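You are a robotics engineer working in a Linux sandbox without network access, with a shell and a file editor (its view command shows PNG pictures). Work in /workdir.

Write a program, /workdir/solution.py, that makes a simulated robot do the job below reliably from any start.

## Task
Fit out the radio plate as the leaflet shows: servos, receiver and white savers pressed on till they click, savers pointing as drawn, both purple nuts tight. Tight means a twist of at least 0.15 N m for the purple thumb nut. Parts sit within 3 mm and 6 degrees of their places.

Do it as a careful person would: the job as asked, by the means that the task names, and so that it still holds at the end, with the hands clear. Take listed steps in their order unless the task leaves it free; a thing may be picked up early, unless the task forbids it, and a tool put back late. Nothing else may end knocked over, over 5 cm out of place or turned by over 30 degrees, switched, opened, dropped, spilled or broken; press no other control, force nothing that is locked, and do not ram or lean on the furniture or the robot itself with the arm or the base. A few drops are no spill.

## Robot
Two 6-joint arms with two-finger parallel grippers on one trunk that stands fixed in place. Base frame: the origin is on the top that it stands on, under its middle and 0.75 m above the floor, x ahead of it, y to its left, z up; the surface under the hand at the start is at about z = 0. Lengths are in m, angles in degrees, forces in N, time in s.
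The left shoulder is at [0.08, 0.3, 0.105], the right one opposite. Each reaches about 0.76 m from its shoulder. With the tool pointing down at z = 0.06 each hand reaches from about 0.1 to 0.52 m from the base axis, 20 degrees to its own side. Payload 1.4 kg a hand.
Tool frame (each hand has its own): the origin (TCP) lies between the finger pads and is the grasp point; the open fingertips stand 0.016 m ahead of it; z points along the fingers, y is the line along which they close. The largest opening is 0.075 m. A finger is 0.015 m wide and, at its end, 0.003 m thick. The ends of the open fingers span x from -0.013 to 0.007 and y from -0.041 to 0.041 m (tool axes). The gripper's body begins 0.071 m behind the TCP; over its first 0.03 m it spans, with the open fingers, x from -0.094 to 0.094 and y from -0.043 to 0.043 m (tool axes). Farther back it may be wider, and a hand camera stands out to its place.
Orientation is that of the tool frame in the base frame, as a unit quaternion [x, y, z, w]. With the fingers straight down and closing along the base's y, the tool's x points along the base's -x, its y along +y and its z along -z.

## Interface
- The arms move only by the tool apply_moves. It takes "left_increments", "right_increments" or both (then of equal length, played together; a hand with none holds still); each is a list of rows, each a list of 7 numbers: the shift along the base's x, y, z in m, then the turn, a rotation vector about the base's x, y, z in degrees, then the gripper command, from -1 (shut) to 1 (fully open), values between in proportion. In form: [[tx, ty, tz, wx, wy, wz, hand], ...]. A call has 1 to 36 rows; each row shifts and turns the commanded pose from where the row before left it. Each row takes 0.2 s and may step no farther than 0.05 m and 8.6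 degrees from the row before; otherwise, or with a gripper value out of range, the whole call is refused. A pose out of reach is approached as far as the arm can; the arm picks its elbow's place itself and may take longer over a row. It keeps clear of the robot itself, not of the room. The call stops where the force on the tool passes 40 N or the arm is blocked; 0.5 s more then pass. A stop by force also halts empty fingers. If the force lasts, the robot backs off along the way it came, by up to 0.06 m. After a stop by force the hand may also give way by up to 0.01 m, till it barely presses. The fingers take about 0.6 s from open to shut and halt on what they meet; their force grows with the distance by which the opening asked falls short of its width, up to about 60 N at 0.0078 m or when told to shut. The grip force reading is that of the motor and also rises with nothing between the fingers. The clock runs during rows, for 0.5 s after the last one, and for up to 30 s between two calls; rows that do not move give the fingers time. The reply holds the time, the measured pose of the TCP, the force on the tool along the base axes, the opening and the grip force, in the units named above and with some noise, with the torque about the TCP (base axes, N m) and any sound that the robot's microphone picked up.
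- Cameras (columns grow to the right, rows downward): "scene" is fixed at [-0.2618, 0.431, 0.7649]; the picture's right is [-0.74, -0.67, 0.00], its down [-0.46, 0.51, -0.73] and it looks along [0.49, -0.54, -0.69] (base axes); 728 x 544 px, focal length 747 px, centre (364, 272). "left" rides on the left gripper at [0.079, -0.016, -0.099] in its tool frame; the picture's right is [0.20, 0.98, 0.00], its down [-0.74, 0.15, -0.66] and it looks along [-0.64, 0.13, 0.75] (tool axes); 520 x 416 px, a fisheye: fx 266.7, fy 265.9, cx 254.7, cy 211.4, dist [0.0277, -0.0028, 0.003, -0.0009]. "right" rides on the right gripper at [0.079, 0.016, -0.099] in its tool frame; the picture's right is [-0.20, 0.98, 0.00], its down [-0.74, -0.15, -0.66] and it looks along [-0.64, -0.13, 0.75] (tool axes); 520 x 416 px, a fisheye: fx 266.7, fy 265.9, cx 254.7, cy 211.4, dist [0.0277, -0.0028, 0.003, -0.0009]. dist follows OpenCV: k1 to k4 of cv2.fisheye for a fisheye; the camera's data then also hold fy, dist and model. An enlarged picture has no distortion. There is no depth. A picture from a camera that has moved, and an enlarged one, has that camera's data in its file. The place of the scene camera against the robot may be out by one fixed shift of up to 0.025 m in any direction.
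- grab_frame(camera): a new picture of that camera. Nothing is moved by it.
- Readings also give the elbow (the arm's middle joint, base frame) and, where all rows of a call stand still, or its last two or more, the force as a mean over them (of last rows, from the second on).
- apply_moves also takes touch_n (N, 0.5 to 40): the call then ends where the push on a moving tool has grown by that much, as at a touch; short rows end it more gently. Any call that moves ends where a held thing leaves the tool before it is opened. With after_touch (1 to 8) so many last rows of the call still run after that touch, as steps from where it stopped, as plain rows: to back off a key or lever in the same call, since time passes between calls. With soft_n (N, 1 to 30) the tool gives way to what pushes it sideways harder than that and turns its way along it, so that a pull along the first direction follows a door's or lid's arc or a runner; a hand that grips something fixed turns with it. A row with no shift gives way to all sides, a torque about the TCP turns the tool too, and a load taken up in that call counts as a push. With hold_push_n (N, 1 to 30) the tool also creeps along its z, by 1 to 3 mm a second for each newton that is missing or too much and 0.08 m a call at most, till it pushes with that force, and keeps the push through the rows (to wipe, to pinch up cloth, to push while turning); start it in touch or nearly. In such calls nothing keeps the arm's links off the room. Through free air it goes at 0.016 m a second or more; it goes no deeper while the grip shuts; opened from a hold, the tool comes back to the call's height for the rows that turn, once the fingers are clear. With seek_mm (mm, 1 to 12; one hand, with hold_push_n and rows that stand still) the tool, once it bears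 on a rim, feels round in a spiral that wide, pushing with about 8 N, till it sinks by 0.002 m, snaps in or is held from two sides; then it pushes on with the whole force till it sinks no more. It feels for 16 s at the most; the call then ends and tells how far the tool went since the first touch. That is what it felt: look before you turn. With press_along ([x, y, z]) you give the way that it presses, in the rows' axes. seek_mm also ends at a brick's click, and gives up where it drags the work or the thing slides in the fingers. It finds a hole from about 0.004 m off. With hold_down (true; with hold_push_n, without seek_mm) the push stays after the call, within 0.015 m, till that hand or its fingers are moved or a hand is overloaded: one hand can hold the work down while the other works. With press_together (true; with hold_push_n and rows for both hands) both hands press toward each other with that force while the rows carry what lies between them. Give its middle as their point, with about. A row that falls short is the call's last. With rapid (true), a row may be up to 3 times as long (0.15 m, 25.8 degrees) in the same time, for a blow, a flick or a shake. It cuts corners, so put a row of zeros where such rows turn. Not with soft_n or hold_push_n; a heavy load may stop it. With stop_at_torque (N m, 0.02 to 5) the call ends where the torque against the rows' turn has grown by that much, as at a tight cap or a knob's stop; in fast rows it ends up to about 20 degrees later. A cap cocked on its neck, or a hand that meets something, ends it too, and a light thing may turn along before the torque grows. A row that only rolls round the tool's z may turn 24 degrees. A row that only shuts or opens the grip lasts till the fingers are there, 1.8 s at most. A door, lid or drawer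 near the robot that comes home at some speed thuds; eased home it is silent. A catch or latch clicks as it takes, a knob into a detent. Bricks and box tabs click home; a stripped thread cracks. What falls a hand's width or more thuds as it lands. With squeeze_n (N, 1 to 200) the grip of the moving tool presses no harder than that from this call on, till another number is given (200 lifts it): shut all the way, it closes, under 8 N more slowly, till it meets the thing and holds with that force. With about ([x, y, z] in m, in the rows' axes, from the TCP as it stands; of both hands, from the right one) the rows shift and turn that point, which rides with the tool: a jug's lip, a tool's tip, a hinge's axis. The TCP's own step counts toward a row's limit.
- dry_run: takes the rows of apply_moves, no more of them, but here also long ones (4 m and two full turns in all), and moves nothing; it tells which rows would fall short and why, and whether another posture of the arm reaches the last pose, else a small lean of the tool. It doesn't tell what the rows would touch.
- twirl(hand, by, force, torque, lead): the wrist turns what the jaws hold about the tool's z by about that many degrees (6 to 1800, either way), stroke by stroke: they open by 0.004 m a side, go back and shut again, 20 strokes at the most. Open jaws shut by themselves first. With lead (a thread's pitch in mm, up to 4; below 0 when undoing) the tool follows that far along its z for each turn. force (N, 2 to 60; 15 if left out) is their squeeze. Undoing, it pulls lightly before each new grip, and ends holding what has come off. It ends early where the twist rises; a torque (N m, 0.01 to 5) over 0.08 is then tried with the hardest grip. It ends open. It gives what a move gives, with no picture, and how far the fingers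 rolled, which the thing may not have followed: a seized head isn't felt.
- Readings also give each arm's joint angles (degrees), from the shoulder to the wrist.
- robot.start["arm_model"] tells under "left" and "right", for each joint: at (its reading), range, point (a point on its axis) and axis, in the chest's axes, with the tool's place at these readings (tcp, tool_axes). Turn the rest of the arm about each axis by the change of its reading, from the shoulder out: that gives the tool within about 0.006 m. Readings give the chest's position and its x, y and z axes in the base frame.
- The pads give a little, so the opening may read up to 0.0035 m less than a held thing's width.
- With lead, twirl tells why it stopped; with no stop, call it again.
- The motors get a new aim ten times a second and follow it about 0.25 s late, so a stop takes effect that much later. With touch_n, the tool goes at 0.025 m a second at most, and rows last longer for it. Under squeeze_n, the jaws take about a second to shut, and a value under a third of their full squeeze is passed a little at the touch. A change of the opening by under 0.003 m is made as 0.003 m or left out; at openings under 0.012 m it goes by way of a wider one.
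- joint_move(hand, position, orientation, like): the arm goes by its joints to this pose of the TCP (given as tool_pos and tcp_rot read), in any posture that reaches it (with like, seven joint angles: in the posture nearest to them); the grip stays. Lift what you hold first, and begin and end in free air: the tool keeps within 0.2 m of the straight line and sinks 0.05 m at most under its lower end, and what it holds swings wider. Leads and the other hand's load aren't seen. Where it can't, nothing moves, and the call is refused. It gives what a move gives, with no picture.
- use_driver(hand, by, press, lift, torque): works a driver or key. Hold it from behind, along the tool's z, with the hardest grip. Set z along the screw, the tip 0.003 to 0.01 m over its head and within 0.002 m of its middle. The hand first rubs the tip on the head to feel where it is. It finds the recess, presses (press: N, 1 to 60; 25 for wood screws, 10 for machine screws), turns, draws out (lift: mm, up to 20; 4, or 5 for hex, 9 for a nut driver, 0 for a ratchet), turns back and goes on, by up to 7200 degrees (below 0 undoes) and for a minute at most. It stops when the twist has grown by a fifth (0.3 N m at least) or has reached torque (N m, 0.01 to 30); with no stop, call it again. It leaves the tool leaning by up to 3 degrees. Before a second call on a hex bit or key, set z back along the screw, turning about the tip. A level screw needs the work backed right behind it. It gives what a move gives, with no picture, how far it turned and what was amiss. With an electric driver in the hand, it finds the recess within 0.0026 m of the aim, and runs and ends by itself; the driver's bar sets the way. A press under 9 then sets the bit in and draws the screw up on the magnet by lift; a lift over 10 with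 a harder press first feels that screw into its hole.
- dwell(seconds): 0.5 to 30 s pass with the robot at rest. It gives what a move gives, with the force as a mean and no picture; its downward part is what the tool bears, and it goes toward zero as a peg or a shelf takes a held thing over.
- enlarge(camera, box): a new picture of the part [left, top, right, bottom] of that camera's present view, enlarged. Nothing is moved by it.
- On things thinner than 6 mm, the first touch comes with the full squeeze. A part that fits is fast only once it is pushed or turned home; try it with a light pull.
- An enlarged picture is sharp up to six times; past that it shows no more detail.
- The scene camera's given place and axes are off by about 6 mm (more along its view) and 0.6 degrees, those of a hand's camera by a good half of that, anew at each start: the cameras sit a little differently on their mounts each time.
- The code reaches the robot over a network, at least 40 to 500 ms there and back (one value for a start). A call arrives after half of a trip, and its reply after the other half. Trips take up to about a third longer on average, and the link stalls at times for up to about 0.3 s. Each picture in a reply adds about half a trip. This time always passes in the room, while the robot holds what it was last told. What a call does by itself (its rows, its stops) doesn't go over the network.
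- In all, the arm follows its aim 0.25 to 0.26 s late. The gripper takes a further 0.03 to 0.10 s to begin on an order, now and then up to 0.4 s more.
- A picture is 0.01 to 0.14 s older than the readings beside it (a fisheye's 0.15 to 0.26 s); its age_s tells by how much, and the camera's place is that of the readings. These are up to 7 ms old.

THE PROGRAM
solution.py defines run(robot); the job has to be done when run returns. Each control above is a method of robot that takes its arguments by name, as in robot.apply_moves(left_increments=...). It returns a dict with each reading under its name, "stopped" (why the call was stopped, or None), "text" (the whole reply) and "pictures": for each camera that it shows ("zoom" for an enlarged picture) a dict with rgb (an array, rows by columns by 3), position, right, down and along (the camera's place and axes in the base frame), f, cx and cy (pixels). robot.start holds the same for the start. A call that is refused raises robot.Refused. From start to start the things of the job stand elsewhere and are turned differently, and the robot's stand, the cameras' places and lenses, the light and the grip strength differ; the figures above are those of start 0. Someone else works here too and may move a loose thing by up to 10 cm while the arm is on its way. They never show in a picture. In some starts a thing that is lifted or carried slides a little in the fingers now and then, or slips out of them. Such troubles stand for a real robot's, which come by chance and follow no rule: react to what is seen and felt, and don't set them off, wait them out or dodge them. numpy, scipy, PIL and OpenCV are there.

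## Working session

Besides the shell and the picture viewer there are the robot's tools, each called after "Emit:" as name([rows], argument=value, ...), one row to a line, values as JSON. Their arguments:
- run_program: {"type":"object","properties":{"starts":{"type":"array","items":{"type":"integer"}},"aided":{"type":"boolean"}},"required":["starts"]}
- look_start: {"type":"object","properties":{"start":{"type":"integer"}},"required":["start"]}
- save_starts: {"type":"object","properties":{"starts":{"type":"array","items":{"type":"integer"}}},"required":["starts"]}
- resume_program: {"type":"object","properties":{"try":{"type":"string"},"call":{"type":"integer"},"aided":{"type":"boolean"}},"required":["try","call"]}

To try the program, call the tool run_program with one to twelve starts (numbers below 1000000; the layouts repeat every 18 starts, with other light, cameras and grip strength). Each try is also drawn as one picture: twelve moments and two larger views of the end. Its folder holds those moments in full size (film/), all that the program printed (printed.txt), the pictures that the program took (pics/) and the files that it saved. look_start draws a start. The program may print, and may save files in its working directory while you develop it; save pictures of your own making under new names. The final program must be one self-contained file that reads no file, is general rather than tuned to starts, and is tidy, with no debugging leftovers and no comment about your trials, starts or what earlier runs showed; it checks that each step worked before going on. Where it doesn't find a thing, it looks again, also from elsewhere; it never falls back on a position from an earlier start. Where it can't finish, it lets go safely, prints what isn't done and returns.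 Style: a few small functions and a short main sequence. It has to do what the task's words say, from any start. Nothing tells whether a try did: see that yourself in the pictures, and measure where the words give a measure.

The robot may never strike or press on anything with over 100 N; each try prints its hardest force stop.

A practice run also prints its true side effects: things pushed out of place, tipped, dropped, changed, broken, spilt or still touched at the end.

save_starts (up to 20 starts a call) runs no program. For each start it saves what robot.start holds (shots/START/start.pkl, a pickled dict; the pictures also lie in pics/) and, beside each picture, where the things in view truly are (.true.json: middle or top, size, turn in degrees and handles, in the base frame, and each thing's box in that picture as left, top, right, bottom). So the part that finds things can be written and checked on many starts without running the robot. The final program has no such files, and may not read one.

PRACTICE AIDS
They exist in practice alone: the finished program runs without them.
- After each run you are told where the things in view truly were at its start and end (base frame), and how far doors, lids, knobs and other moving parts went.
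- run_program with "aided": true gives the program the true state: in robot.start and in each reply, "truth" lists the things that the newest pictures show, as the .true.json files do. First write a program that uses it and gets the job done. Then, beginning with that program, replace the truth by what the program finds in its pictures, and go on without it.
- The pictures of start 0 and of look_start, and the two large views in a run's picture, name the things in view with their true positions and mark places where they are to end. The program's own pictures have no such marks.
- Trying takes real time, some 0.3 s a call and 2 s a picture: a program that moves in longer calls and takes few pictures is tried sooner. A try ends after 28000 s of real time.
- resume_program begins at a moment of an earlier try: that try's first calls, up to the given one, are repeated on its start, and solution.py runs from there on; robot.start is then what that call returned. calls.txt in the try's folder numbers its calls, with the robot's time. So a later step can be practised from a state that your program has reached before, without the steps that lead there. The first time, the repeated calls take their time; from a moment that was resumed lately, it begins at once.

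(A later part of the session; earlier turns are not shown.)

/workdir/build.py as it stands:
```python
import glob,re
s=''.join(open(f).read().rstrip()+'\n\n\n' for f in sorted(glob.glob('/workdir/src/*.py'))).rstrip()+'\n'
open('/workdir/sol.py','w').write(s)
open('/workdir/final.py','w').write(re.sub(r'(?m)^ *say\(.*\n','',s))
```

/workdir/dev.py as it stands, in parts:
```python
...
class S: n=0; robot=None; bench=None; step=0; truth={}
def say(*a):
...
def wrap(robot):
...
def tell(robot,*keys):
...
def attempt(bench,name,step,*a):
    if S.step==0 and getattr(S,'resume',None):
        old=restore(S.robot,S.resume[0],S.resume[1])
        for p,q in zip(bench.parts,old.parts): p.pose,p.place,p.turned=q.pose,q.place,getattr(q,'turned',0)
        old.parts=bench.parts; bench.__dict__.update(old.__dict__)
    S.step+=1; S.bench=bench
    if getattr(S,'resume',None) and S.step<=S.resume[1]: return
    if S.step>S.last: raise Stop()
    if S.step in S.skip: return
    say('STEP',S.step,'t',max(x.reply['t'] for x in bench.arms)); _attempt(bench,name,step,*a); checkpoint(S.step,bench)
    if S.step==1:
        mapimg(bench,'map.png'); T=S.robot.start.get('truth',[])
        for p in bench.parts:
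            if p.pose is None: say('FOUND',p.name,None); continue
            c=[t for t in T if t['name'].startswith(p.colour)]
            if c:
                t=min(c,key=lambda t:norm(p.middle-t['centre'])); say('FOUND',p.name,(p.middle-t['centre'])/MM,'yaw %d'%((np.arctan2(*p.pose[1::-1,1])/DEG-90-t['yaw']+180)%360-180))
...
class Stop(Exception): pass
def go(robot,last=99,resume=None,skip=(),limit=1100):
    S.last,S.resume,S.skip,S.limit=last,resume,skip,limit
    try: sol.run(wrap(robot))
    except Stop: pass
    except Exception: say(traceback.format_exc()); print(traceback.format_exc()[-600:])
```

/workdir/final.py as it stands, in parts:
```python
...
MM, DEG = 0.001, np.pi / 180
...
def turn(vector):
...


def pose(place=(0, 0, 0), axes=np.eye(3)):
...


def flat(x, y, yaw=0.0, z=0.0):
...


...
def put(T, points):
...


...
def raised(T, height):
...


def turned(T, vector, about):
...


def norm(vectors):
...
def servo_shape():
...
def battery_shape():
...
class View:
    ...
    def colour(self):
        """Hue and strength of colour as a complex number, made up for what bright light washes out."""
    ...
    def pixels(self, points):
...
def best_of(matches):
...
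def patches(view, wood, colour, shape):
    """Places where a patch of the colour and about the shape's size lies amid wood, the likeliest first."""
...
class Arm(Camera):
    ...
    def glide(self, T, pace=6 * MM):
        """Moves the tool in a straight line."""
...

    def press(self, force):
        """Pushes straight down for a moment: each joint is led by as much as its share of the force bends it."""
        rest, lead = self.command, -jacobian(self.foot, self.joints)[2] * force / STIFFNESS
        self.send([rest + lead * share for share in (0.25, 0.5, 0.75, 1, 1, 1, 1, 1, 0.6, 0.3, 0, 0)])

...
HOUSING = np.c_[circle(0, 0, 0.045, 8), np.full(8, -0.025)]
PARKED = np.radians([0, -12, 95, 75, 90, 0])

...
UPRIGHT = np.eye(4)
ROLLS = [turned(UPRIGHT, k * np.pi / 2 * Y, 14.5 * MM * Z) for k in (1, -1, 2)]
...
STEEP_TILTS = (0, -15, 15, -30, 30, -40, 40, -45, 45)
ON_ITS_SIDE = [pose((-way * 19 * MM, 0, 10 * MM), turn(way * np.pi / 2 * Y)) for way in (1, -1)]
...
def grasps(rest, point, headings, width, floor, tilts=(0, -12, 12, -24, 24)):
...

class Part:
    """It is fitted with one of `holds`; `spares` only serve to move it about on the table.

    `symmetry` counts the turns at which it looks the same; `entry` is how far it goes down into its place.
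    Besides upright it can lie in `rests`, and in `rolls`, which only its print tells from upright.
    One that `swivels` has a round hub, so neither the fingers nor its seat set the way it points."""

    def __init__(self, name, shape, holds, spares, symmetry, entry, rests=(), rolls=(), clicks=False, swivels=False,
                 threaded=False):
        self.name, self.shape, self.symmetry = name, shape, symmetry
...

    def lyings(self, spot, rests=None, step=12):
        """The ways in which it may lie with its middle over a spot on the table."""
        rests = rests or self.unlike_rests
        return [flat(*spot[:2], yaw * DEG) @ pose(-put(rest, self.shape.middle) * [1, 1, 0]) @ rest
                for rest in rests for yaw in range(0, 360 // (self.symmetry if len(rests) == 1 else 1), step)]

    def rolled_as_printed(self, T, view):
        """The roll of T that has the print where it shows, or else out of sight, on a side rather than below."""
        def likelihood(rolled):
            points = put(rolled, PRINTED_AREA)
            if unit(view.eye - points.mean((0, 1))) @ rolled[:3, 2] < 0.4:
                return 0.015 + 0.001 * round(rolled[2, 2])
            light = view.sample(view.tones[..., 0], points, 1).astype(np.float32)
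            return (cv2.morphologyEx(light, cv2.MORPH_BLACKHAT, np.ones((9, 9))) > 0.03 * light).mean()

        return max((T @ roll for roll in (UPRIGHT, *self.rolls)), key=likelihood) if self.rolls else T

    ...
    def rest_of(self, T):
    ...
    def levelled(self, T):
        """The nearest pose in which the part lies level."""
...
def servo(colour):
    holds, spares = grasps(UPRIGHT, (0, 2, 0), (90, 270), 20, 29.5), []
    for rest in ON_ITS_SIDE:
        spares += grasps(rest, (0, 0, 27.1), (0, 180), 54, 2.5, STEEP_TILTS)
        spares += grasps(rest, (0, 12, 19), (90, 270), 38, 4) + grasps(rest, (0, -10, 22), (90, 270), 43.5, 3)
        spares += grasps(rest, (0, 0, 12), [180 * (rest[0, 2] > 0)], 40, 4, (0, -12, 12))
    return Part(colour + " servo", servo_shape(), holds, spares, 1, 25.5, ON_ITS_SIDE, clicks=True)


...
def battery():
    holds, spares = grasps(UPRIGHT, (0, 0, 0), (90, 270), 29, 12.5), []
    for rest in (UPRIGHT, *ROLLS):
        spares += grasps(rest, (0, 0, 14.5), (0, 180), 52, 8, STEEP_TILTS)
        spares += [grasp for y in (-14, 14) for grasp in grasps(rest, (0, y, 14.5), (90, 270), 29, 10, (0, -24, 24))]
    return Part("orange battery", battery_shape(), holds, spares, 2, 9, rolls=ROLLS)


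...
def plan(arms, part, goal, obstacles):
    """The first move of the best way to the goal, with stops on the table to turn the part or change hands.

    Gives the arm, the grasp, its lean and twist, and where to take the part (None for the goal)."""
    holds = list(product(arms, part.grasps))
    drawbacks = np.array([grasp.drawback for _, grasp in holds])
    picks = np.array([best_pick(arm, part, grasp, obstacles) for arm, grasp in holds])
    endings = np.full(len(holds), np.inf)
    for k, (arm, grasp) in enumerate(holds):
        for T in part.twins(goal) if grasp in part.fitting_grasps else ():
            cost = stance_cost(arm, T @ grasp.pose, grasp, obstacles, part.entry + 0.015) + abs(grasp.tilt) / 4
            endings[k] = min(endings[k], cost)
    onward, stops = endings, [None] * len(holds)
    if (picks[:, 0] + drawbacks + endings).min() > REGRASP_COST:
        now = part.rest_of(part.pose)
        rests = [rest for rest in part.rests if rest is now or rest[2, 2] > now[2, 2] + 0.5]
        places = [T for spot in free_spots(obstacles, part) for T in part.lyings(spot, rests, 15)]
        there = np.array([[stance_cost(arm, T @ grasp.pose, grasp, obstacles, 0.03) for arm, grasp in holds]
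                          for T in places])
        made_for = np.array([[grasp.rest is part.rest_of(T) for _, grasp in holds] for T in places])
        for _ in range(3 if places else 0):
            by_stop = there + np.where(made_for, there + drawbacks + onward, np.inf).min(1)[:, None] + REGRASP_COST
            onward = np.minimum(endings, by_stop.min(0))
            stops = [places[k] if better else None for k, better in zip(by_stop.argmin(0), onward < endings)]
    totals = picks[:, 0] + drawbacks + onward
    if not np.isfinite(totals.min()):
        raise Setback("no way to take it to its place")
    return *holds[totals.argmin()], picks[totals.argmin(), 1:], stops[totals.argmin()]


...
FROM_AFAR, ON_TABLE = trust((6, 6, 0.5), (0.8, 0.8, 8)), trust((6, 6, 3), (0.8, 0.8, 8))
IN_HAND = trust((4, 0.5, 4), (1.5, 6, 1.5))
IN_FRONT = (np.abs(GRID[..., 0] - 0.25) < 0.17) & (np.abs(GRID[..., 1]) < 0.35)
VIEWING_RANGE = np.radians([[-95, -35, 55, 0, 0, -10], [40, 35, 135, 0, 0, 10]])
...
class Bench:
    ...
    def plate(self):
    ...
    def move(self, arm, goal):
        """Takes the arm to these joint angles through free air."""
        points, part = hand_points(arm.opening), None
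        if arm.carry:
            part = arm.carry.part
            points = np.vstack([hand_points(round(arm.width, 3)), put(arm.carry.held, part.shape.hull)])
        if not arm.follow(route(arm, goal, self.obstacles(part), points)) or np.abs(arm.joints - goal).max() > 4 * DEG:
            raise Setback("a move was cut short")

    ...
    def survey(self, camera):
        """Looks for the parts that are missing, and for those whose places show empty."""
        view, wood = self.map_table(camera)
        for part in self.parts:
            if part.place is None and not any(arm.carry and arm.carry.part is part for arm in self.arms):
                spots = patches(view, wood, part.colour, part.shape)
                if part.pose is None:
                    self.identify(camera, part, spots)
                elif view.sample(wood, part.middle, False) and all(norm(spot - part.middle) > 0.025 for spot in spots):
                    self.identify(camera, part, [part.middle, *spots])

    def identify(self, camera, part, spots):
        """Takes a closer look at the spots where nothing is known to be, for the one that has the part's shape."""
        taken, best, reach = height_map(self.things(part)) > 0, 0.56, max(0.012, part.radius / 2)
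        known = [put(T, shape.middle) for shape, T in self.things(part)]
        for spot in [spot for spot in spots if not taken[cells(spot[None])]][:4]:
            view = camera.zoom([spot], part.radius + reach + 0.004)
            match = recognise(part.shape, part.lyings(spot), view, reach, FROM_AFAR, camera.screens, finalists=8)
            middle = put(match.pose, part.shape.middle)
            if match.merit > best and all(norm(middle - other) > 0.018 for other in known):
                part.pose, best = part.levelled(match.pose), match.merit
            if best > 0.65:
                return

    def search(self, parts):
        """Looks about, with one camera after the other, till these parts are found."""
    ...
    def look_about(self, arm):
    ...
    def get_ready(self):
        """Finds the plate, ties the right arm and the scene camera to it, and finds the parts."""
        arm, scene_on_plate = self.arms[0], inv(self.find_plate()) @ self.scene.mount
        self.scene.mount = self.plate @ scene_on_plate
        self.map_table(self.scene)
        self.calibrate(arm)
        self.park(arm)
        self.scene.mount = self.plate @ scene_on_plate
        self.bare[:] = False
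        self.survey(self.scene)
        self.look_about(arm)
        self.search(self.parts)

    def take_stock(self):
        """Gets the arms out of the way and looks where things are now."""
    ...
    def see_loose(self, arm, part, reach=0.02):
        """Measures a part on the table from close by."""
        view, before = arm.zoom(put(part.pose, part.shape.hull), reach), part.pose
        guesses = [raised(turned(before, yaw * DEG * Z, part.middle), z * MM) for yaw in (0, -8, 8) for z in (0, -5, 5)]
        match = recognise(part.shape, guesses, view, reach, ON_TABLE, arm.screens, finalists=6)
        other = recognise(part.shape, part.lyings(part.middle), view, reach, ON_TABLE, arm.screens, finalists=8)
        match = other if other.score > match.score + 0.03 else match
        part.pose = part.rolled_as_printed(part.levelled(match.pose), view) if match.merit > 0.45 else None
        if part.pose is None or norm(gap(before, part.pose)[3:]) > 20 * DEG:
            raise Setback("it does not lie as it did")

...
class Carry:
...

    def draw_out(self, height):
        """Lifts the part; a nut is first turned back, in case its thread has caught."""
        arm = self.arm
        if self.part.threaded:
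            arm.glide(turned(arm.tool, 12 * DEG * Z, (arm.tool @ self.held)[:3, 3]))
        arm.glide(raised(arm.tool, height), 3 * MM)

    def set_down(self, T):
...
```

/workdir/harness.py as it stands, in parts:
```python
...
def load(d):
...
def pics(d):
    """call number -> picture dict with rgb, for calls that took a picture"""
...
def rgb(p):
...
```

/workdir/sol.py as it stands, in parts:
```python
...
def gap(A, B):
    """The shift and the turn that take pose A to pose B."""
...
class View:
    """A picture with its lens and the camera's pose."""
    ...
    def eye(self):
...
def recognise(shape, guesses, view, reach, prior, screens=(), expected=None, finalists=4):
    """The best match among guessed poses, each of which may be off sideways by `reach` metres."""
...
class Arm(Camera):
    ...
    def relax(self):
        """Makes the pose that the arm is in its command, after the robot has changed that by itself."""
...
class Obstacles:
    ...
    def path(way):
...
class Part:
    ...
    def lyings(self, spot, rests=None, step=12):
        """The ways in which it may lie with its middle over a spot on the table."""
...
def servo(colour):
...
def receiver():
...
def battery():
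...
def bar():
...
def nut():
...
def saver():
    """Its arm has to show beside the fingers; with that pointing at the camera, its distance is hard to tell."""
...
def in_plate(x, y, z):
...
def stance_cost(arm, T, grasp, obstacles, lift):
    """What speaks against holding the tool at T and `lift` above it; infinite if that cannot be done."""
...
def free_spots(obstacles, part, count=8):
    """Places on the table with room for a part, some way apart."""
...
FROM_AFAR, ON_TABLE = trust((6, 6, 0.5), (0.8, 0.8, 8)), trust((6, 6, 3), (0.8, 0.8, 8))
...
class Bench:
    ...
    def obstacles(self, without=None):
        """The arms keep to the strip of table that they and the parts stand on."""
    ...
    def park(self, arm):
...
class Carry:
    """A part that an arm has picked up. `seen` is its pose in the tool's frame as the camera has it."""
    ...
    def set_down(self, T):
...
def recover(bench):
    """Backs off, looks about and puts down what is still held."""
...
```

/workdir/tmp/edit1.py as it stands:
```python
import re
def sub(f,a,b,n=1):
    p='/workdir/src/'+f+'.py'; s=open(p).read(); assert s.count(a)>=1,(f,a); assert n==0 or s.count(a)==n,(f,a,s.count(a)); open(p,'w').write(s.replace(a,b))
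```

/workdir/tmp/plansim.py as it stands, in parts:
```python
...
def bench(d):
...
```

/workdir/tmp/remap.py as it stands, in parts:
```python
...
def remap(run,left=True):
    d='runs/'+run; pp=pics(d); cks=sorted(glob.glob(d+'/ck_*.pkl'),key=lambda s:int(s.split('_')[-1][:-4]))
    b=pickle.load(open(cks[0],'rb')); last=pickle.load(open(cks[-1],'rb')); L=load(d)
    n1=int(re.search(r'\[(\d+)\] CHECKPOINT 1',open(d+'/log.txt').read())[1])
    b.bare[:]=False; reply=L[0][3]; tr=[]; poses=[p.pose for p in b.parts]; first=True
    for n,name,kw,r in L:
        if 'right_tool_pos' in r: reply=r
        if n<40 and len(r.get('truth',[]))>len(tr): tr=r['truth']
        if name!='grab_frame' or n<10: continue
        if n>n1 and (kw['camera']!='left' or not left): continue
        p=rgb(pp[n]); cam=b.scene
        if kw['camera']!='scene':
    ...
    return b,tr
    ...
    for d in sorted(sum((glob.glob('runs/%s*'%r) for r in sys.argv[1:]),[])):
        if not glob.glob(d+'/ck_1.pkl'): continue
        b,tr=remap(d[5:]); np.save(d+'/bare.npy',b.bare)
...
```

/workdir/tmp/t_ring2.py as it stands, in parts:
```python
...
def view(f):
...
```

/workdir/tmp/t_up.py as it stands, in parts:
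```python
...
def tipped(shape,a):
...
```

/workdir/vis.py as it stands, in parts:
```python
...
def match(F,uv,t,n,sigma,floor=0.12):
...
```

```bash
cd /workdir/tmp; python3 - <<'EOF'
from edit1 import sub
# parking
sub('e_room','PARKED = np.radians([0, -12, 95, 75, 90, 0])','PARKED = np.radians([0, -12, 50, 75, 90, 0])')
sub('g_bench','''        self.look_about(arm)
        self.search(self.parts)
''','''        self.look_about(arm)
        self.arms[1].parked = False
        self.search(self.parts)
''')
sub('d_arm','''    def press(self, force):''','''    def back_off(self):
        """Lifts the hand; where the robot itself is over it, it slants toward its own side and ahead."""
        for ahead, out in ((0, 0), (0, 0.03), (0.02, 0.03), (0.03, 0)):
            if self.glide(pose((ahead, out * self.outward, 0.03)) @ self.tool):
                return

    def press(self, force):''')
sub('i_carry','''    def draw_out(self, height):
        """Lifts the part; a nut is first turned back, in case its thread has caught."""
        arm = self.arm
        if self.part.threaded:
            arm.glide(turned(arm.tool, 12 * DEG * Z, (arm.tool @ self.held)[:3, 3]))
        arm.glide(raised(arm.tool, height), 3 * MM)
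''','''    def draw_out(self, height):
        """Lifts the part; a nut is first turned back, in case its thread has caught."""
        arm = self.arm
        if self.part.threaded:
            arm.glide(turned(arm.tool, 12 * DEG * Z, (arm.tool @ self.held)[:3, 3]))
        return arm.glide(raised(arm.tool, height), 3 * MM)
''')
sub('k_main','''            if arm.carry:
                arm.carry.draw_out(0.03)
            else:
                arm.glide(raised(arm.tool, 0.03))
''','''            if not (arm.carry and arm.carry.draw_out(0.03)):
                arm.back_off()
''')
# tumbles
sub('f_parts','''class Part:
    """It is fitted''','''def tipped(shape, angle):
    """How a shape lies that has tipped over about its x by this many degrees."""
    T = pose(axes=turn(angle * DEG * X))
    return raised(T, -put(T, shape.hull)[:, 2].min())


class Part:
    """It is fitted''')
sub('f_parts','''    def rolled_as_printed(self, T, view):''','''    def merit_of(self, match, view):
        """A match counts for less if the colour goes on beyond its outline, as on a piece of something bigger."""
        outside = np.ones(view.rgb.shape[:2], np.uint8)
        cv2.fillConvexPoly(outside, cv2.convexHull(np.int32(view.pixels(put(match.pose, self.shape.hull)))), 0)
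        beyond = cv2.distanceTransform(outside, cv2.DIST_L2, 3) * norm(match.pose[:3, 3] - view.eye) / view.focal[0]
        own, around = view.colour[outside == 0], view.colour[(beyond > 2 * MM) & (beyond < 6 * MM)]
        if not len(own) or not len(around):
            return 0.0
        own = np.median(own.real) + 1j * np.median(own.imag)
        return match.merit * (1 - 2.5 * (np.abs(around - own) < 0.22 * abs(own)).mean())

    def rolled_as_printed(self, T, view):''')
sub('f_parts','''    holds, spares = grasps(UPRIGHT, (0, 2, 0), (90, 270), 20, 29.5), []
''','''    shape, holds, spares = servo_shape(), grasps(UPRIGHT, (0, 2, 0), (90, 270), 20, 29.5), []
''')
sub('f_parts','''    return Part(colour + " servo", servo_shape(), holds, spares, 1, 25.5, ON_ITS_SIDE, clicks=True)''',
'''    on_end_or_head = [tipped(shape, angle) for angle in (75, -75, -168)]
    for rest in on_end_or_head:
        spares += grasps(rest, (0, 0, 20), (90, 270), 20, 13, STEEP_TILTS)
    return Part(colour + " servo", shape, holds, spares, 1, 25.5, ON_ITS_SIDE + on_end_or_head, clicks=True)''')
sub('f_parts','''    holds, spares = grasps(UPRIGHT, (0, 0, 0), (90, 270), 29, 12.5), []
''','''    shape, holds = battery_shape(), grasps(UPRIGHT, (0, 0, 0), (90, 270), 29, 12.5)
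    on_end = tipped(shape, 90)
    spares = grasps(on_end, (0, 0, 14.5), (0, 90, 180, 270), 29, 22, STEEP_TILTS)
''')
sub('f_parts','''battery_shape(), holds, spares, 2, 9, rolls=ROLLS)''','''shape, holds, spares, 2, 9, [on_end], ROLLS)''')
sub('f_parts','''    holds = list(product(arms, part.grasps))
''','''    now = part.rest_of(part.pose)
    rests = [rest for rest in part.rests if rest is now or rest[2, 2] > now[2, 2] + 0.5]
    holds = [(arm, grasp) for arm in arms for grasp in part.grasps if any(grasp.rest is rest for rest in rests)]
''')
sub('f_parts','''        now = part.rest_of(part.pose)
        rests = [rest for rest in part.rests if rest is now or rest[2, 2] > now[2, 2] + 0.5]
        places =''','''        places =''')
sub('g_bench','''            middle = put(match.pose, part.shape.middle)
            if match.merit > best and all(norm(middle - other) > 0.018 for other in known):
                part.pose, best = part.levelled(match.pose), match.merit
''','''            middle, merit = put(match.pose, part.shape.middle), part.merit_of(match, view)
            if merit > best and all(norm(middle - other) > 0.018 for other in known):
                part.pose, best = part.levelled(match.pose), merit
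''')
sub('g_bench','''        part.pose = part.rolled_as_printed(part.levelled(match.pose), view) if match.merit > 0.45 else None
''','''        found = part.merit_of(match, view) > 0.45
        part.pose = part.rolled_as_printed(part.levelled(match.pose), view) if found else None
''')
EOF
cd ..; python3 build.py; awk 'length>120' final.py; cat tmp/plansim2.py; grep -h identify runs/049_start312/log.txt | head
```

```text
import sys; sys.path.insert(0,'/workdir/tmp')
from plansim import *; from remap import remap
for run in sys.argv[1:]:
    b=bench('runs/'+run); b.bare=remap(run)[0].bare
    print(int(run.split('start')[1])%18,' | '.join(sim(b)),flush=True)
[25] identify blue servo [97.1 77.  10. ] 0.74/395
[25] identify score 0.74/395 blue servo 2.3s
[26] identify red servo [209.   80.9  10. ] 0.60/395
[27] identify red servo [428.9 671.5  10. ] 0.54/169
[27] identify score 0.60/395 red servo 3.9s
[28] identify green receiver [158.8 217.4  10. ] 0.87/250
[28] identify score 0.87/250 green receiver 1.7s
[29] identify orange battery [ 424.1 -132.    10. ] 0.75/183
[29] identify score 0.75/183 orange battery 1.7s
[30] identify yellow bar [425.3 362.   10. ] 0.18/268
```

```bash
cd /workdir; sed -i 's/(0, 0, 14.5), (0, 90, 180, 270), 29, 22, STEEP_TILTS)/(0, 0, 14.5), (90, 270), 29, 22, STEEP_TILTS)/' src/f_parts.py; python3 build.py; cat > tmp/t_id.py <<'EOF'
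from sol import *; import json,glob,sol,pickle,os,sys,re
from harness import pics,rgb
np.set_printoptions(precision=1,suppress=True,linewidth=200)
P={p.name:p for p in (servo('red'),servo('blue'),receiver(),battery(),bar(),nut(),saver())}
for run in sys.argv[1:]:
    if not os.path.exists(run+'/ck_1.pkl'): continue
    b=pickle.load(open(run+'/ck_1.pkl','rb')); ps=pics(run)
    for l in open(run+'/log.txt'):
        if 'CHECKPOINT 1' in l: break
        m=re.match(r'\[(\d+)\] identify (\w+ \w+) \[(.*)\] (\S+)/',l)
        if not m or ps[int(m[1])]['camera']!='scene' or float(m[4])<0.45: continue
        part=P[m[2]]; spot=np.array(m[3].split(),float)*MM; v=View(rgb(ps[int(m[1])]),b.scene.mount); reach=max(0.012,part.radius/2)
        match=recognise(part.shape,part.lyings(spot),v,reach,FROM_AFAR,finalists=8)
        q=min((p for p in b.parts if p.name==part.name and p.pose is not None),key=lambda p:norm(p.middle-spot))
        true=norm(q.middle-spot)<0.025; mer=part.merit_of(match,v)
        k=[r is part.rest_of(match.pose) for r in part.rests].index(True)
        print(run[5:],m[1],part.name,'TRUE' if true else 'false','old',m[4],'new %.2f %.2f'%(match.merit,mer),'rest',k,'%.0f'%(norm(gap(q.pose,match.pose)[3:])/DEG),flush=True)
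EOF
(./py tmp/t_id.py runs/049* > tmp/id1.txt &  ./py tmp/t_id.py runs/055* runs/046* > tmp/id2.txt; wait); cat tmp/id1.txt tmp/id2.txt > tmp/id.txt; wc -l tmp/id.txt; grep false tmp/id.txt; echo; grep TRUE tmp/id.txt | awk '$7-$10>0.025 || $10<0.58 || ($4=="servo" && $13>15) || ($4=="battery" && $12>0)'
```

```text
233 tmp/id.txt
049_start312 27 red servo false old 0.54 new 0.47 0.47 rest 2 180

049_start312 25 blue servo TRUE old 0.74 new 0.60 0.60 rest 1 179
049_start313 28 orange battery TRUE old 0.57 new 0.57 0.57 rest 0 180
049_start313 47 yellow bar TRUE old 0.50 new 0.50 0.50 rest 0 1
049_start313 67 yellow bar TRUE old 0.54 new 0.54 0.54 rest 0 1
049_start314 52 yellow bar TRUE old 0.57 new 0.57 0.57 rest 0 0
049_start315 26 red servo TRUE old 0.54 new 0.54 -0.12 rest 2 1
049_start316 41 orange battery TRUE old 0.55 new 0.55 0.55 rest 0 0
049_start317 27 green receiver TRUE old 0.54 new 0.54 0.54 rest 0 1
049_start321 25 blue servo TRUE old 0.48 new 0.48 -0.01 rest 2 0
049_start321 35 white saver TRUE old 0.47 new 0.47 0.44 rest 0 0
055_start1013 116 yellow bar TRUE old 0.46 new 0.46 0.27 rest 0 1
055_start1040 38 yellow bar TRUE old 0.53 new 0.52 0.52 rest 0 0
046_start231 32 white saver TRUE old 0.62 new 0.62 0.59 rest 0 0
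046_start231 34 white saver TRUE old 0.62 new 0.62 0.59 rest 0 0
046_start256 27 orange battery TRUE old 0.55 new 0.55 0.55 rest 0 179
046_start259 51 yellow bar TRUE old 0.56 new 0.56 0.56 rest 0 1
```

```bash
cd /workdir; cat > tmp/t_d.py <<'EOF'
import json,glob,numpy as np,collections
D=collections.defaultdict(list)
for d in glob.glob('shots/*'):
    T={}
    for f in glob.glob(d+'/pics/*.true.json')+glob.glob(d+'/*.true.json'):
        j=json.load(open(f)); j=j if isinstance(j,list) else j.get('things',j)
        for t in j: T[(t['name'],tuple(t['centre']))]=t
    p=[t for t in T.values() if t['name']=='radio plate']
    if p:
        for t in T.values(): D[t['name']].append(np.linalg.norm(np.subtract(t['centre'],p[0]['centre'])[:2]))
for k,v in D.items(): print(k,len(v),np.round([min(v),max(v)],2))
EOF
./py tmp/t_d.py
```

```text
radio plate 118 [0. 0.]
orange battery pack 118 [0.13 0.29]
yellow battery bar 118 [0.12 0.4 ]
blue servo 118 [0.13 0.31]
white servo saver 236 [0.1  0.35]
red servo 118 [0.11 0.42]
green receiver 118 [0.14 0.4 ]
purple thumb nut 236 [0.1 0.4]
intake trumpet 381 [0.24 0.55]
brass thumb nut 223 [0.32 0.55]
cylinder head 60 [0.36 0.44]
camshaft 12 [0.47 0.63]
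engine crankcase 12 [0.46 0.62]
crankshaft 12 [0.47 0.64]
wooden shaft rest 7 [0.47 0.64]
cam cover 1 [0.68 0.68]
```

```bash
cd /workdir/tmp; python3 - <<'EOF'
from edit1 import sub
sub('f_parts','''    def lyings(self, spot, rests=None, step=12):
        """The ways in which it may lie with its middle over a spot on the table."""
        rests = rests or self.unlike_rests
        return [flat(*spot[:2], yaw * DEG) @ pose(-put(rest, self.shape.middle) * [1, 1, 0]) @ rest
                for rest in rests for yaw in range(0, 360 // (self.symmetry if len(rests) == 1 else 1), step)]
''','''    def lyings(self, spot, rests, step=12):
        """The ways in which it may lie with its middle over a spot on the table."""
        return [flat(*spot[:2], yaw * DEG) @ pose(-put(rest, self.shape.middle) * [1, 1, 0]) @ rest
                for rest in rests for yaw in range(0, 360 // (self.symmetry if len(rests) == 1 else 1), step)]

    def match_about(self, spot, view, reach, prior, screens):
        """The best match near a spot, in whichever way it lies."""
        return best_of(recognise(self.shape, self.lyings(spot, [rest]), view, reach, prior, screens, finalists=8)
                       for rest in self.unlike_rests)
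''')
sub('g_bench','''match = recognise(part.shape, part.lyings(spot), view, reach, FROM_AFAR, camera.screens, finalists=8)''',
'''match = part.match_about(spot, view, reach, FROM_AFAR, camera.screens)''')
sub('g_bench','''other = recognise(part.shape, part.lyings(part.middle), view, reach, ON_TABLE, arm.screens, finalists=8)''',
'''other = part.match_about(part.middle, view, reach, ON_TABLE, arm.screens)''')
sub('g_bench','''                spots = patches(view, wood, part.colour, part.shape)
''','''                spots = [spot for spot in patches(view, wood, part.colour, part.shape)
                         if norm(spot - self.plate[:3, 3]) < WORKPLACE]
''')
sub('g_bench','''IN_FRONT = ''','''WORKPLACE = 0.6  # things that lie farther than this from the plate belong to other jobs
IN_FRONT = ''')
EOF
cd ..; python3 build.py; grep -n "lyings" final.py; sed -i 's/match=recognise(part.shape,part.lyings(spot),v,reach,FROM_AFAR,finalists=8)/match=part.match_about(spot,v,reach,FROM_AFAR,())/' tmp/t_id.py
(./py tmp/t_id.py runs/049* > tmp/id1.txt &  ./py tmp/t_id.py runs/055* runs/046* > tmp/id2.txt; wait); cat tmp/id1.txt tmp/id2.txt > tmp/id.txt; wc -l tmp/id.txt; grep false tmp/id.txt; echo; grep TRUE tmp/id.txt | awk '$7-$10>0.025 || ($4=="servo" && $13>15) || ($4=="battery" && $12>0)'; ./py tmp/plansim2.py $(cat tmp/all18.txt)
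```

```text
918:    def lyings(self, spot, rests, step=12):
925:        return best_of(recognise(self.shape, self.lyings(spot, [rest]), view, reach, prior, screens, finalists=8)
1077:        places = [T for spot in free_spots(obstacles, part) for T in part.lyings(spot, rests, 15)]
1460:        places = [T for spot in free_spots(obstacles, part) for T in part.lyings(spot, part.rests)]
233 tmp/id.txt
049_start312 27 red servo false old 0.54 new 0.54 0.54 rest 1 156

049_start315 26 red servo TRUE old 0.54 new 0.54 -0.12 rest 2 1
049_start321 25 blue servo TRUE old 0.48 new 0.48 -0.01 rest 2 0
049_start321 35 white saver TRUE old 0.47 new 0.47 0.44 rest 0 0
055_start1013 116 yellow bar TRUE old 0.46 new 0.46 0.27 rest 0 1
046_start231 32 white saver TRUE old 0.62 new 0.62 0.59 rest 0 0
046_start231 34 white saver TRUE old 0.62 new 0.62 0.59 rest 0 0
0 r54/-40(2,2)>r20/0(1,0) | r38/0(0,0)>r54/-45(2,1)>r20/0(0,1) | r26/0(0,1) | r29/0(0,1) | r18/0(1,1) | r24/0(0,1) st243 | r24/0(2,2) st207 | r15/0(0,0) | r15/0(0,0)
1 r38/0(0,0)>r54/-45(2,1)>l20/0(2,2) | r40/0(0,0)>r54/-40(2,2)>r20/0(0,3) | r36/0(2,1) | r29/0(0,1) | r18/0(1,2) | r24/0(0,1) st216 | r24/0(0,1) st150 | r15/-12(0,1) | r15/-12(0,1)
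2 r40/0(0,0)>r54/-45(2,1)>r20/0(0,0) | l54/-40(8,4)>r20/0(0,1) | r36/0(0,0) | r29/0(0,2) | r18/0(1,1) | r24/0(0,1) st246 | r24/0(0,2) st204 | r15/0(0,0) | r15/0(0,0)
3 r38/-12(0,0)>r54/40(2,2)>r20/0(0,0) | l54/-40(8,4)>r20/0(0,1) | r36/-24(0,0)>r36/0(0,0) | r29/0(0,1) | r18/0(1,1) | r24/0(0,1) st246 | r24/12(0,2) st261 | r15/12(2,2) | r15/0(0,0)
4 r40/12(0,0)>r54/40(2,2)>r20/0(0,0) | l38/-24(4,3)>r54/-45(2,1)>r20/0(0,1) | r36/0(0,1) | r29/0(0,1) | r18/12(4,2) | r24/0(0,1) st216 | r24/0(0,1) st234 | r15/0(0,0) | l15/-12(2,4)
5 r43/24(4,1)>r54/40(4,2)>r20/0(0,0) | l54/-40(4,4)>r20/0(0,1) | r26/-24(0,0)>r36/0(0,1) | r29/0(0,1) | r18/0(1,3) | r24/0(0,2) st201 | r24/0(1,1) st213 | r15/0(1,0) | l15/-24(3,3)>r15/0(0,0)
6 r40/-12(0,0)>r54/-45(2,1)>r20/0(0,0) | r38/0(0,0)>r54/-45(2,1)>r20/0(0,1) | r26/-24(5,0)>r36/0(0,0) | r29/0(0,1) | r18/0(1,1) | l24/-12(2,2)>r24/0(0,1) st237 | r24/-12(0,0) st237 | r15/0(1,0) | l15/0(2,3)
7 r38/0(0,0)>r54/-45(2,1)>r20/0(0,0) | r43/-12(1,1)>r54/-45(2,1)>r20/0(0,1) | r36/-12(0,0) | r29/0(0,1) | r18/12+0,10(4,1) | r24/0(2,1) st243 | r24/0(0,1) st243 | r15/0(1,1) | r15/0(1,0)
8 r40/0(0,0)>r54/-45(2,1)>r20/0(0,0) | r38/-12(1,0)>r54/-45(2,1)>r20/0(0,1) | r36/24(1,0)>r36/0(0,1) | r52/30(2,1)>r29/0(0,1) | r18/0(1,2) | r24/0(0,1) st213 | r24/12(6,0) st216 | r15/0(0,0) | r15/0(0,0)
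9 r54/-40(2,2)>r20/0(0,0) | r54/-40(3,2)>r20/0(0,1) | r36/0(0,0) | r29/0(0,1) | r18/0(1,1) | r24/0(0,1) st249 | r24/0(4,1) st243 | r15/0(1,0) | r15/-12(0,0)
10 r54/-45(2,2)>r20/0(0,2) | l54/-40(4,4)>r20/0(0,1) | r36/0(0,1) | r29/0(1,1) | r18/0(1,1) | r24/0(0,1) st231 | r24/0(0,1) st237 | r15/0(0,1) | r15/0(0,1)
11 l54/-40(8,4)>r20/0(0,1) | r38/-12(0,0)>r54/40(2,2)>r20/0(0,1) | l26/-12(2,3) | r29/0(0,1) | l18/-24+0,20(5,3)>r18/0(2,1) | r24/0(0,1) st234 | r24/0(0,1) st240 | r15/0(1,1) | r15/-12(1,0)
12 r54/-45(2,2)>r20/0(0,0) | r38/-12(0,0)>r54/40(2,2)>r20/0(0,1) | r26/0(0,1) | r29/0(0,1) | r18/0(1,1) | r24/0(0,1) st249 | r24/-12(0,0) st225 | r15/0(0,0) | r15/0(0,0)
13 r54/-40(2,2)>r20/0(1,0) | r54/-45(2,1)>r20/0(2,1) | r36/0(0,0) | r29/0(0,1) | r18/0(1,1) | r24/0(0,1) st225 | r24/0(1,1) st153 | r15/0(0,0) | r15/0(0,0)
14 r38/-12(0,0)>r54/40(2,2)>r20/0(0,0) | l54/-40(8,4)>r20/0(0,1) | r36/0(0,0) | r29/0(2,1) | r18/0(1,1) | r24/0(0,1) st216 | r24/0(1,1) st240 | r15/0(1,0) | r15/0(4,0)
15 r54/-45(2,1)>r20/-12(0,0) | r54/-40(2,2)>r20/-12(0,1) | r26/0(0,1) | r52/30(1,1)>r29/0(0,1) | r18/0(8,1) | r24/0(2,1) st213 | r24/0(1,1) st234 | r15/0(2,1) | r15/0(0,1)
16 r54/40(4,2)>r20/0(0,0) | r38/-12(0,0)>r54/40(2,2)>r20/0(0,1) | r36/0(0,0) | r29/0(2,1) | r18/0(1,1) | l24/0(2,4) st222 | r24/0(5,1) st162 | r15/0(1,0) | r15/0(0,0)
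17 r40/-12(0,0)>r54/-45(2,1)>r20/0(0,0) | r38/-12(0,0)>r54/-45(2,1)>r20/0(0,1) | r36/0(0,0) | r29/0(1,1) | r18/-12(8,1) | r24/0(0,1) st255 | r24/0(1,1) st246 | r15/0(2,0) | r15/0(0,0)
```

```bash
cd /workdir; python3 - <<'EOF'
s=open('dev.py').read()
s=s.replace("""    S.step+=1; S.bench=bench
""","""    S.step+=1; S.bench=bench
    if S.step in S.hooks: S.hooks[S.step](bench)
""")
s=s.replace("""def go(robot,last=99,resume=None,skip=(),limit=1100):
    S.last,S.resume,S.skip,S.limit=last,resume,skip,limit
    try: sol.run(wrap(robot))""","""def tumble(bench,part,rests):
    \"\"\"Lays the part in each of these rests in turn, then forgets where it is.\"\"\"
    for rest in rests:
        for _ in range(6):
            try:
                if part.pose is None: bench.search([part])
                now=part.rest_of(part.pose)
                if now is rest: break
                ob=bench.obstacles(part); arm=bench.arms[0]; spots=free_spots(ob,part)
                C=lambda T,g: stance_cost(arm,T@g.pose,g,ob,0.03)
                G=[g for g in part.grasps if g.rest is now or g.rest is rest]
                ends=[min(((C(T,g),k,T) for k,T in enumerate(T for s in spots for T in part.lyings(s,[rest],15))),key=lambda e:e[0]) for g in G]
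                c,g,T=min(((C(part.pose,g)+e[0],g,e[2]) for g,e in zip(G,ends)),key=lambda e:e[0])
                if c>15:
                    mids=[T for s in spots for T in part.lyings(s,[now],15)]
                    on=[min(C(T,g)+e[0] for g,e in zip(G,ends)) for T in mids]
                    c,g,T=min(((C(part.pose,g)+C(T,g)+o,g,T) for g in G if g.rest is now and C(part.pose,g)<15 for T,o in zip(mids,on) if o<15),key=lambda e:e[0])
                say('TUMBLE',part.name,c,g.tilt,T[2,:3],T[:3,3]/MM)
                Carry(bench,part,arm,g,0,0).set_down(T)
            except Setback as e: say('tumble setback',e); recover(bench)
    for a in bench.arms: bench.park(a)
    tell(S.robot,part.colour); part.pose=None
def go(robot,last=99,resume=None,skip=(),limit=1100,hooks={},fresh=False):
    S.last,S.resume,S.skip,S.limit,S.hooks=last,resume,skip,limit,hooks
    robot=wrap(robot)
    if fresh:
        start=dict(robot.dwell(seconds=.5)); start['pictures']={c:robot.grab_frame(camera=c)['pictures'][c] for c in ('scene','left','right')}; robot.start=start
    try: sol.run(robot)""")
open('dev.py','w').write(s)
EOF
cat > solution.py <<'EOF'
import sys; sys.path.insert(0,'/workdir')
import dev
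from sol import *
def first(b):
    b.parts[0].place=in_plate(-74,0,16); b.parts[0].pose=np.eye(4)
    for a in b.arms: a.relax()
def run(robot): dev.go(robot,last=4,skip=(2,),hooks={1:first},fresh=True,limit=600)
EOF
```

```text
(no output)
```

Emit:
resume_program(try="056_start406", call=908, aided=true)

```text
start 406: the program ran to its end; ended at 1795 s after 171 calls; force stops 0; side effects: none; picture: runs/059_start406/film.png
truly, at the start (base frame, m): radio plate middle [0.204, -0.16, 0.045], turned 8.0 degrees; orange battery pack middle [0.186, -0.293, 0.015], turned 47.0 degrees; yellow battery bar middle [0.288, -0.328, 0.004], turned -81.0 degrees; blue servo middle [0.266, 0.081, 0.01], turned -37.0 degrees; white servo saver middle [0.45, -0.173, 0.006], turned -172.0 degrees; red servo middle [0.37, 0.096, 0.01], turned -111.0 degrees; white servo saver middle [0.337, -0.124, 0.006], turned 10.0 degrees; green receiver middle [0.291, -0.045, 0.009], turned 0.0 degrees; purple thumb nut middle [0.397, -0.19, 0.008], turned -174.0 degrees; purple thumb nut middle [0.342, -0.248, 0.008], turned -151.0 degrees; intake trumpet middle [0.409, 0.273, 0.021], turned -90.0 degrees; intake trumpet middle [0.405, 0.325, 0.021], turned -90.0 degrees; intake trumpet middle [0.405, 0.221, 0.021], turned -90.0 degrees; brass thumb nut middle [0.47, 0.31, 0.008], turned -90.0 degrees; cylinder head middle [0.324, 0.25, 0.017], turned -90.0 degrees; brass thumb nut middle [0.47, 0.245, 0.008], turned -90.0 degrees
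truly, at the end (base frame, m): radio plate middle [0.204, -0.16, 0.045], turned 8.0 degrees; orange battery pack middle [0.186, -0.293, 0.015], turned 47.0 degrees; yellow battery bar middle [0.288, -0.328, 0.004], turned -81.0 degrees; blue servo middle [0.13, -0.171, 0.038], turned 8.0 degrees; white servo saver middle [0.45, -0.173, 0.006], turned -172.0 degrees; red servo middle [0.174, -0.164, 0.038], turned 8.0 degrees; white servo saver middle [0.337, -0.124, 0.006], turned 10.0 degrees; green receiver middle [0.217, -0.158, 0.052], turned 8.0 degrees; purple thumb nut middle [0.397, -0.19, 0.008], turned -174.0 degrees; purple thumb nut middle [0.342, -0.248, 0.008], turned -151.0 degrees; intake trumpet middle [0.409, 0.169, 0.021], turned -90.0 degrees; radio plate leaflet middle [0.618, -0.167, 0.133], turned -82.0 degrees; intake trumpet middle [0.405, 0.221, 0.021], turned -90.0 degrees; cylinder head middle [0.324, 0.25, 0.017], turned -90.0 degrees; intake trumpet middle [0.405, 0.325, 0.021], turned -90.0 degrees; intake trumpet middle [0.409, 0.273, 0.021], turned -90.0 degrees
Setback with the receiver: it does not lie as it did.
```

```bash
cd /workdir; grep -v "see_plate\|identify [a-z]* [a-z]* \[" runs/059_start406/log.txt | cut -c1-170 | head -90
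```

```text
[6] STEP 1 t 1457.0
[9] match_plate score 0.77/479 [ 213.3 -162.1    8.2] 7.6s
[16] find_mount score 0.62/757 [ 80.4  15.7 -98.8] 3.7s
[31] identify score 0.76/281 red servo 1.6s
[32] identify score 0.40/250 green receiver 1.1s
[33] identify score 0.78/183 orange battery 0.8s
[34] identify score 0.79/268 yellow bar 0.7s
[35] identify score 0.82/186 purple nut 0.6s
[36] identify score 0.74/186 purple nut 0.6s
[38] identify score 0.68/231 white saver 1.5s
[41] identify score 0.70/231 white saver 2.4s
[44] identify score 0.78/250 green receiver 0.9s
[49] CHECKPOINT 1
[49] FOUND blue servo [-130.   171.   -15.9] yaw -8
[49] FOUND red servo [ 1.9  0.7 -0.2] yaw 178
[49] FOUND green receiver [ 1.   2.5 -0.5] yaw 0
[49] FOUND orange battery [ 1.2  0.2 -0.6] yaw -1
[49] FOUND yellow bar [ 1.1 -0.3 -0.1] yaw 179
[49] FOUND purple nut [ 1.4  0.2 -0.5] yaw -163
[49] FOUND purple nut [ 1.4 -0.5 -0.5] yaw 175
[49] FOUND white saver [ 1.8 -1.  -0.4] yaw 0
[49] FOUND white saver [ 1.3 -0.1 -0.4] yaw 0
[49] STEP 3 t 1517.4
[50] PLAN red servo left -40 [0. 0.] [170.6  78.4  19.4]
[56] find_mount score 0.71/754 [ 76.6 -13.6 -97.2] 8.0s
[72] identify score 0.56/267 yellow bar 0.8s
[77] PLAN red servo left -45 [0. 0.] [190.6  98.4  19.4]
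[79] loose red servo 0.80 0.75 [ 2.3  2.9  2.2 -1.2  0.1  1.4]
[79] see_loose score 0.80/302 [250.7 -37.3  17.9] 2.2s
[81] lower 1.9459512430899315
[84] see_held score 0.68/216 [-2.8  0.1 -0.5  0.6  0.8  0.5] 0.8s
[84] too deep 2.3
[86] see_held score 0.73/217 [ 0.8  0.  -1.7  0.1 -0.7 -0.2] 0.8s
[92] PLAN red servo right -40 [0. 0.] [180.  80.   0.]
[95] loose red servo 0.78 0.75 [-0.2  0.1  0.1  0.2  0.   0.3]
[95] see_loose score 0.78/407 [184.8  84.2  27.7] 2.4s
[97] lower -1.3270599722647463
[100] see_held score 0.73/321 [ 0.7 -0.3  1.7  0.2  0.8  0.3] 1.0s
[100] too deep -1.7
[102] see_held score 0.76/323 [-0.1  0.1 -0.1 -0.  -0.1 -0.2] 1.0s
[108] PLAN red servo right 0 [0. 0.] None
[111] loose red servo 0.70 0.69 [-0. -0.  0. -0.  0.  0.]
[111] see_loose score 0.70/390 [177.9  80.1  23.6] 2.4s
[113] lower -0.6673422979183163
[116] see_held score 0.68/271 [ 1.2 -0.2  0.5  0.1 -0.6 -0.9] 0.9s
[116] too deep -0.5
[118] see_held score 0.62/289 [ 0.5  0.2 -0.5  0.   0.3 -0.1] 1.0s
[119] OFF red serv [ 2.5  0.6 88.6  3.8 -4.2  0.2] F [0.4, 1.4, 1.0] de 0.0
[123] see_held score 0.68/271 [-0.  -0.2 -0.1 -0.  -0.4  0.2] 0.9s
[124] OFF red serv [ 1.7 -0.5 28.5  0.2  0.2 -0.4] F [1.1, -1.5, 1.8] de 0.0
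[127] see_held score 0.66/271 [ 0.  -0.  -0.   0.   0.   0.2] 0.9s
[128] OFF red serv [-0.1  0.6 29.  -0.1 -0.2 -0. ] F [1.1, -0.3, 1.6] de 0.0
[130] see_held score 0.66/235 [ 0.6  0.2 -0.3  0.3  0.7 -0.5] 1.0s
[131] OFF red serv [ 0.  -0.1 19.8 -1.1 -0.4  0.5] F [0.8, -1.3, 1.5] de 0.0
[133]   >> apply_moves heard: snap
[133] press 12 [ 0.6  0.  -1.1 -0.1 -0.3 -0.2] [0.0, 0.2, 8.7]
[135] CHECKPOINT 3
[135] STEP 4 t 1732.3
[136] PLAN green receiver right 0 [0. 0.] None
[138] loose green receiver 0.13 0.14 [ 1.   0.1 -0.1 -0.  -0.   0.1]
[138] see_loose score 0.14/217 FAILED 1.1s
[138] SETBACK it does not lie as it did
[147] identify score 0.87/250 green receiver 1.1s
[148] PLAN green receiver right 0 [0. 0.] None
[150] loose green receiver 0.87 0.83 [ 0.2  0.4 -0.5  0.1 -0.6 -0.1]
[150] see_loose score 0.87/245 [388.9 -59.1   8.9] 1.1s
[152] lower -0.8764502373530825
[155] see_held score 0.79/193 [ 0.6 -0.1  0.7  0.1 -1.  -0.2] 0.9s
[155] too deep -0.7
[157] see_held score 0.81/193 [ 0.   0.1 -0.  -0.4 -0.1 -0.3] 0.8s
[158] OFF green re [ 2.5  0.6 59.2  0.4 -0.2  0.6] F [1.9, 1.5, 1.5] de 0.0
[163] see_held score 0.78/193 [-0.1 -0.  -0.  -0.  -0.2 -0.2] 1.0s
[164] OFF green re [-0.7  0.3  8.7  0.4  0.2  0.1] F [0.1, -1.2, 1.6] de 0.0
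[166] see_held score 0.82/144 [-0.4 -0.   0.4  0.  -0.5  0.1] 1.0s
[167] OFF green re [-0.2  0.6  0.9  0.8 -0.   0. ] F [0.9, 0.9, 3.8] de 0.0
[169]   >> apply_moves heard: snap
[169] press 12 [ 0.2 -0.1 -1.2 -0.  -0.  -0. ] [0.1, -1.2, 7.8]
[171] CHECKPOINT 4
```

View /workdir/runs/059_start406/film.png

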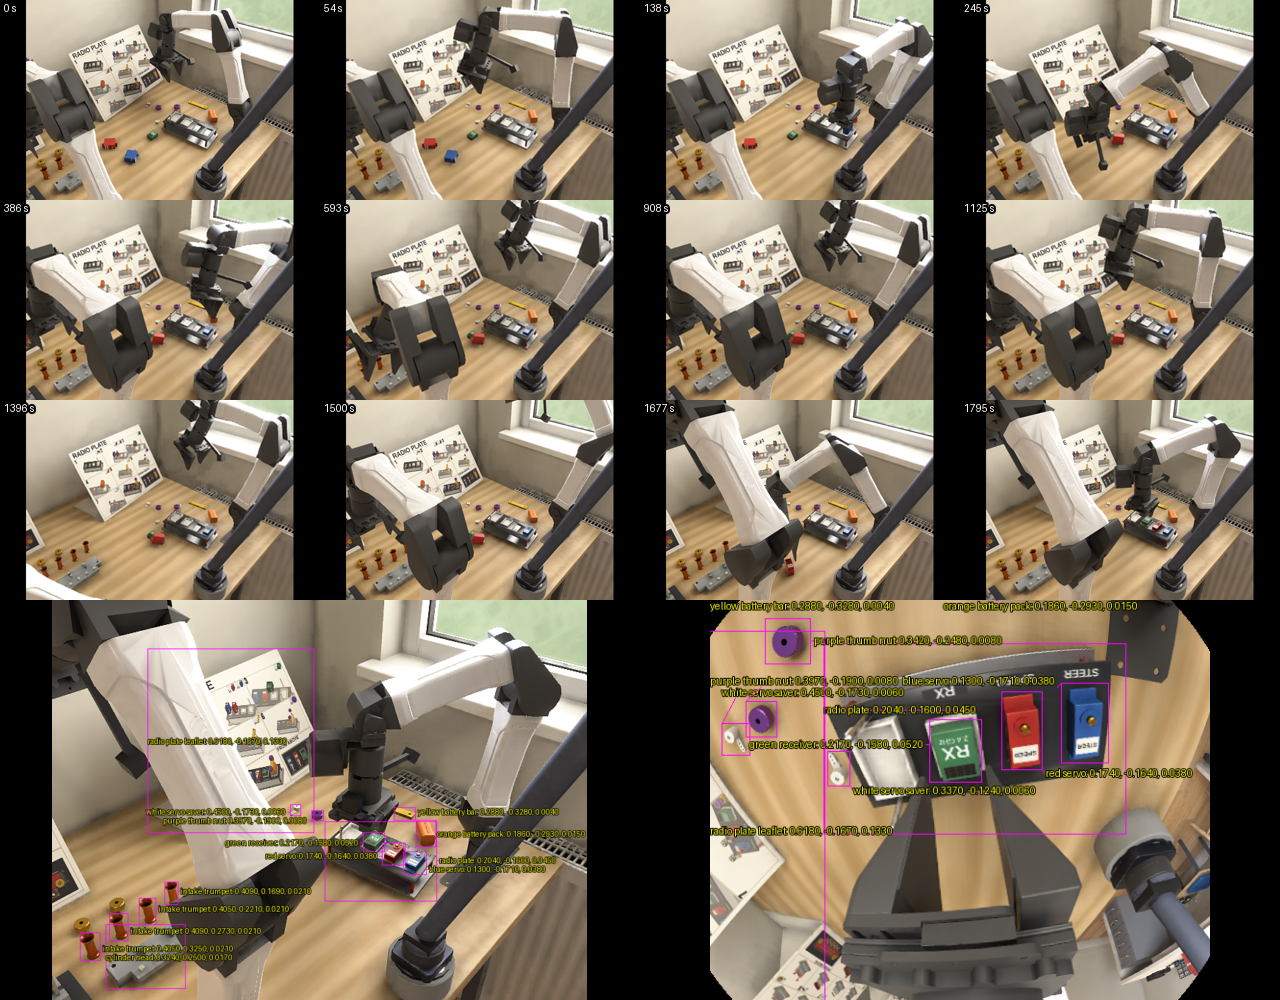

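```bash
cd /workdir; cat > solution.py <<'EOF'
import sys; sys.path.insert(0,'/workdir')
import dev
from sol import *
def blue(b): p=b.parts[0]; dev.tumble(b,p,[UPRIGHT,p.rests[4]])
def red(b): p=b.parts[1]; dev.tumble(b,p,[UPRIGHT,p.rests[3],p.rests[5]])
def pack(b): p=b.parts[3]; dev.tumble(b,p,[UPRIGHT,p.rests[1]])
def run(robot): dev.go(robot,last=6,hooks={2:blue,3:red,5:pack},limit=900)
EOF
```

```text
(no output)
```

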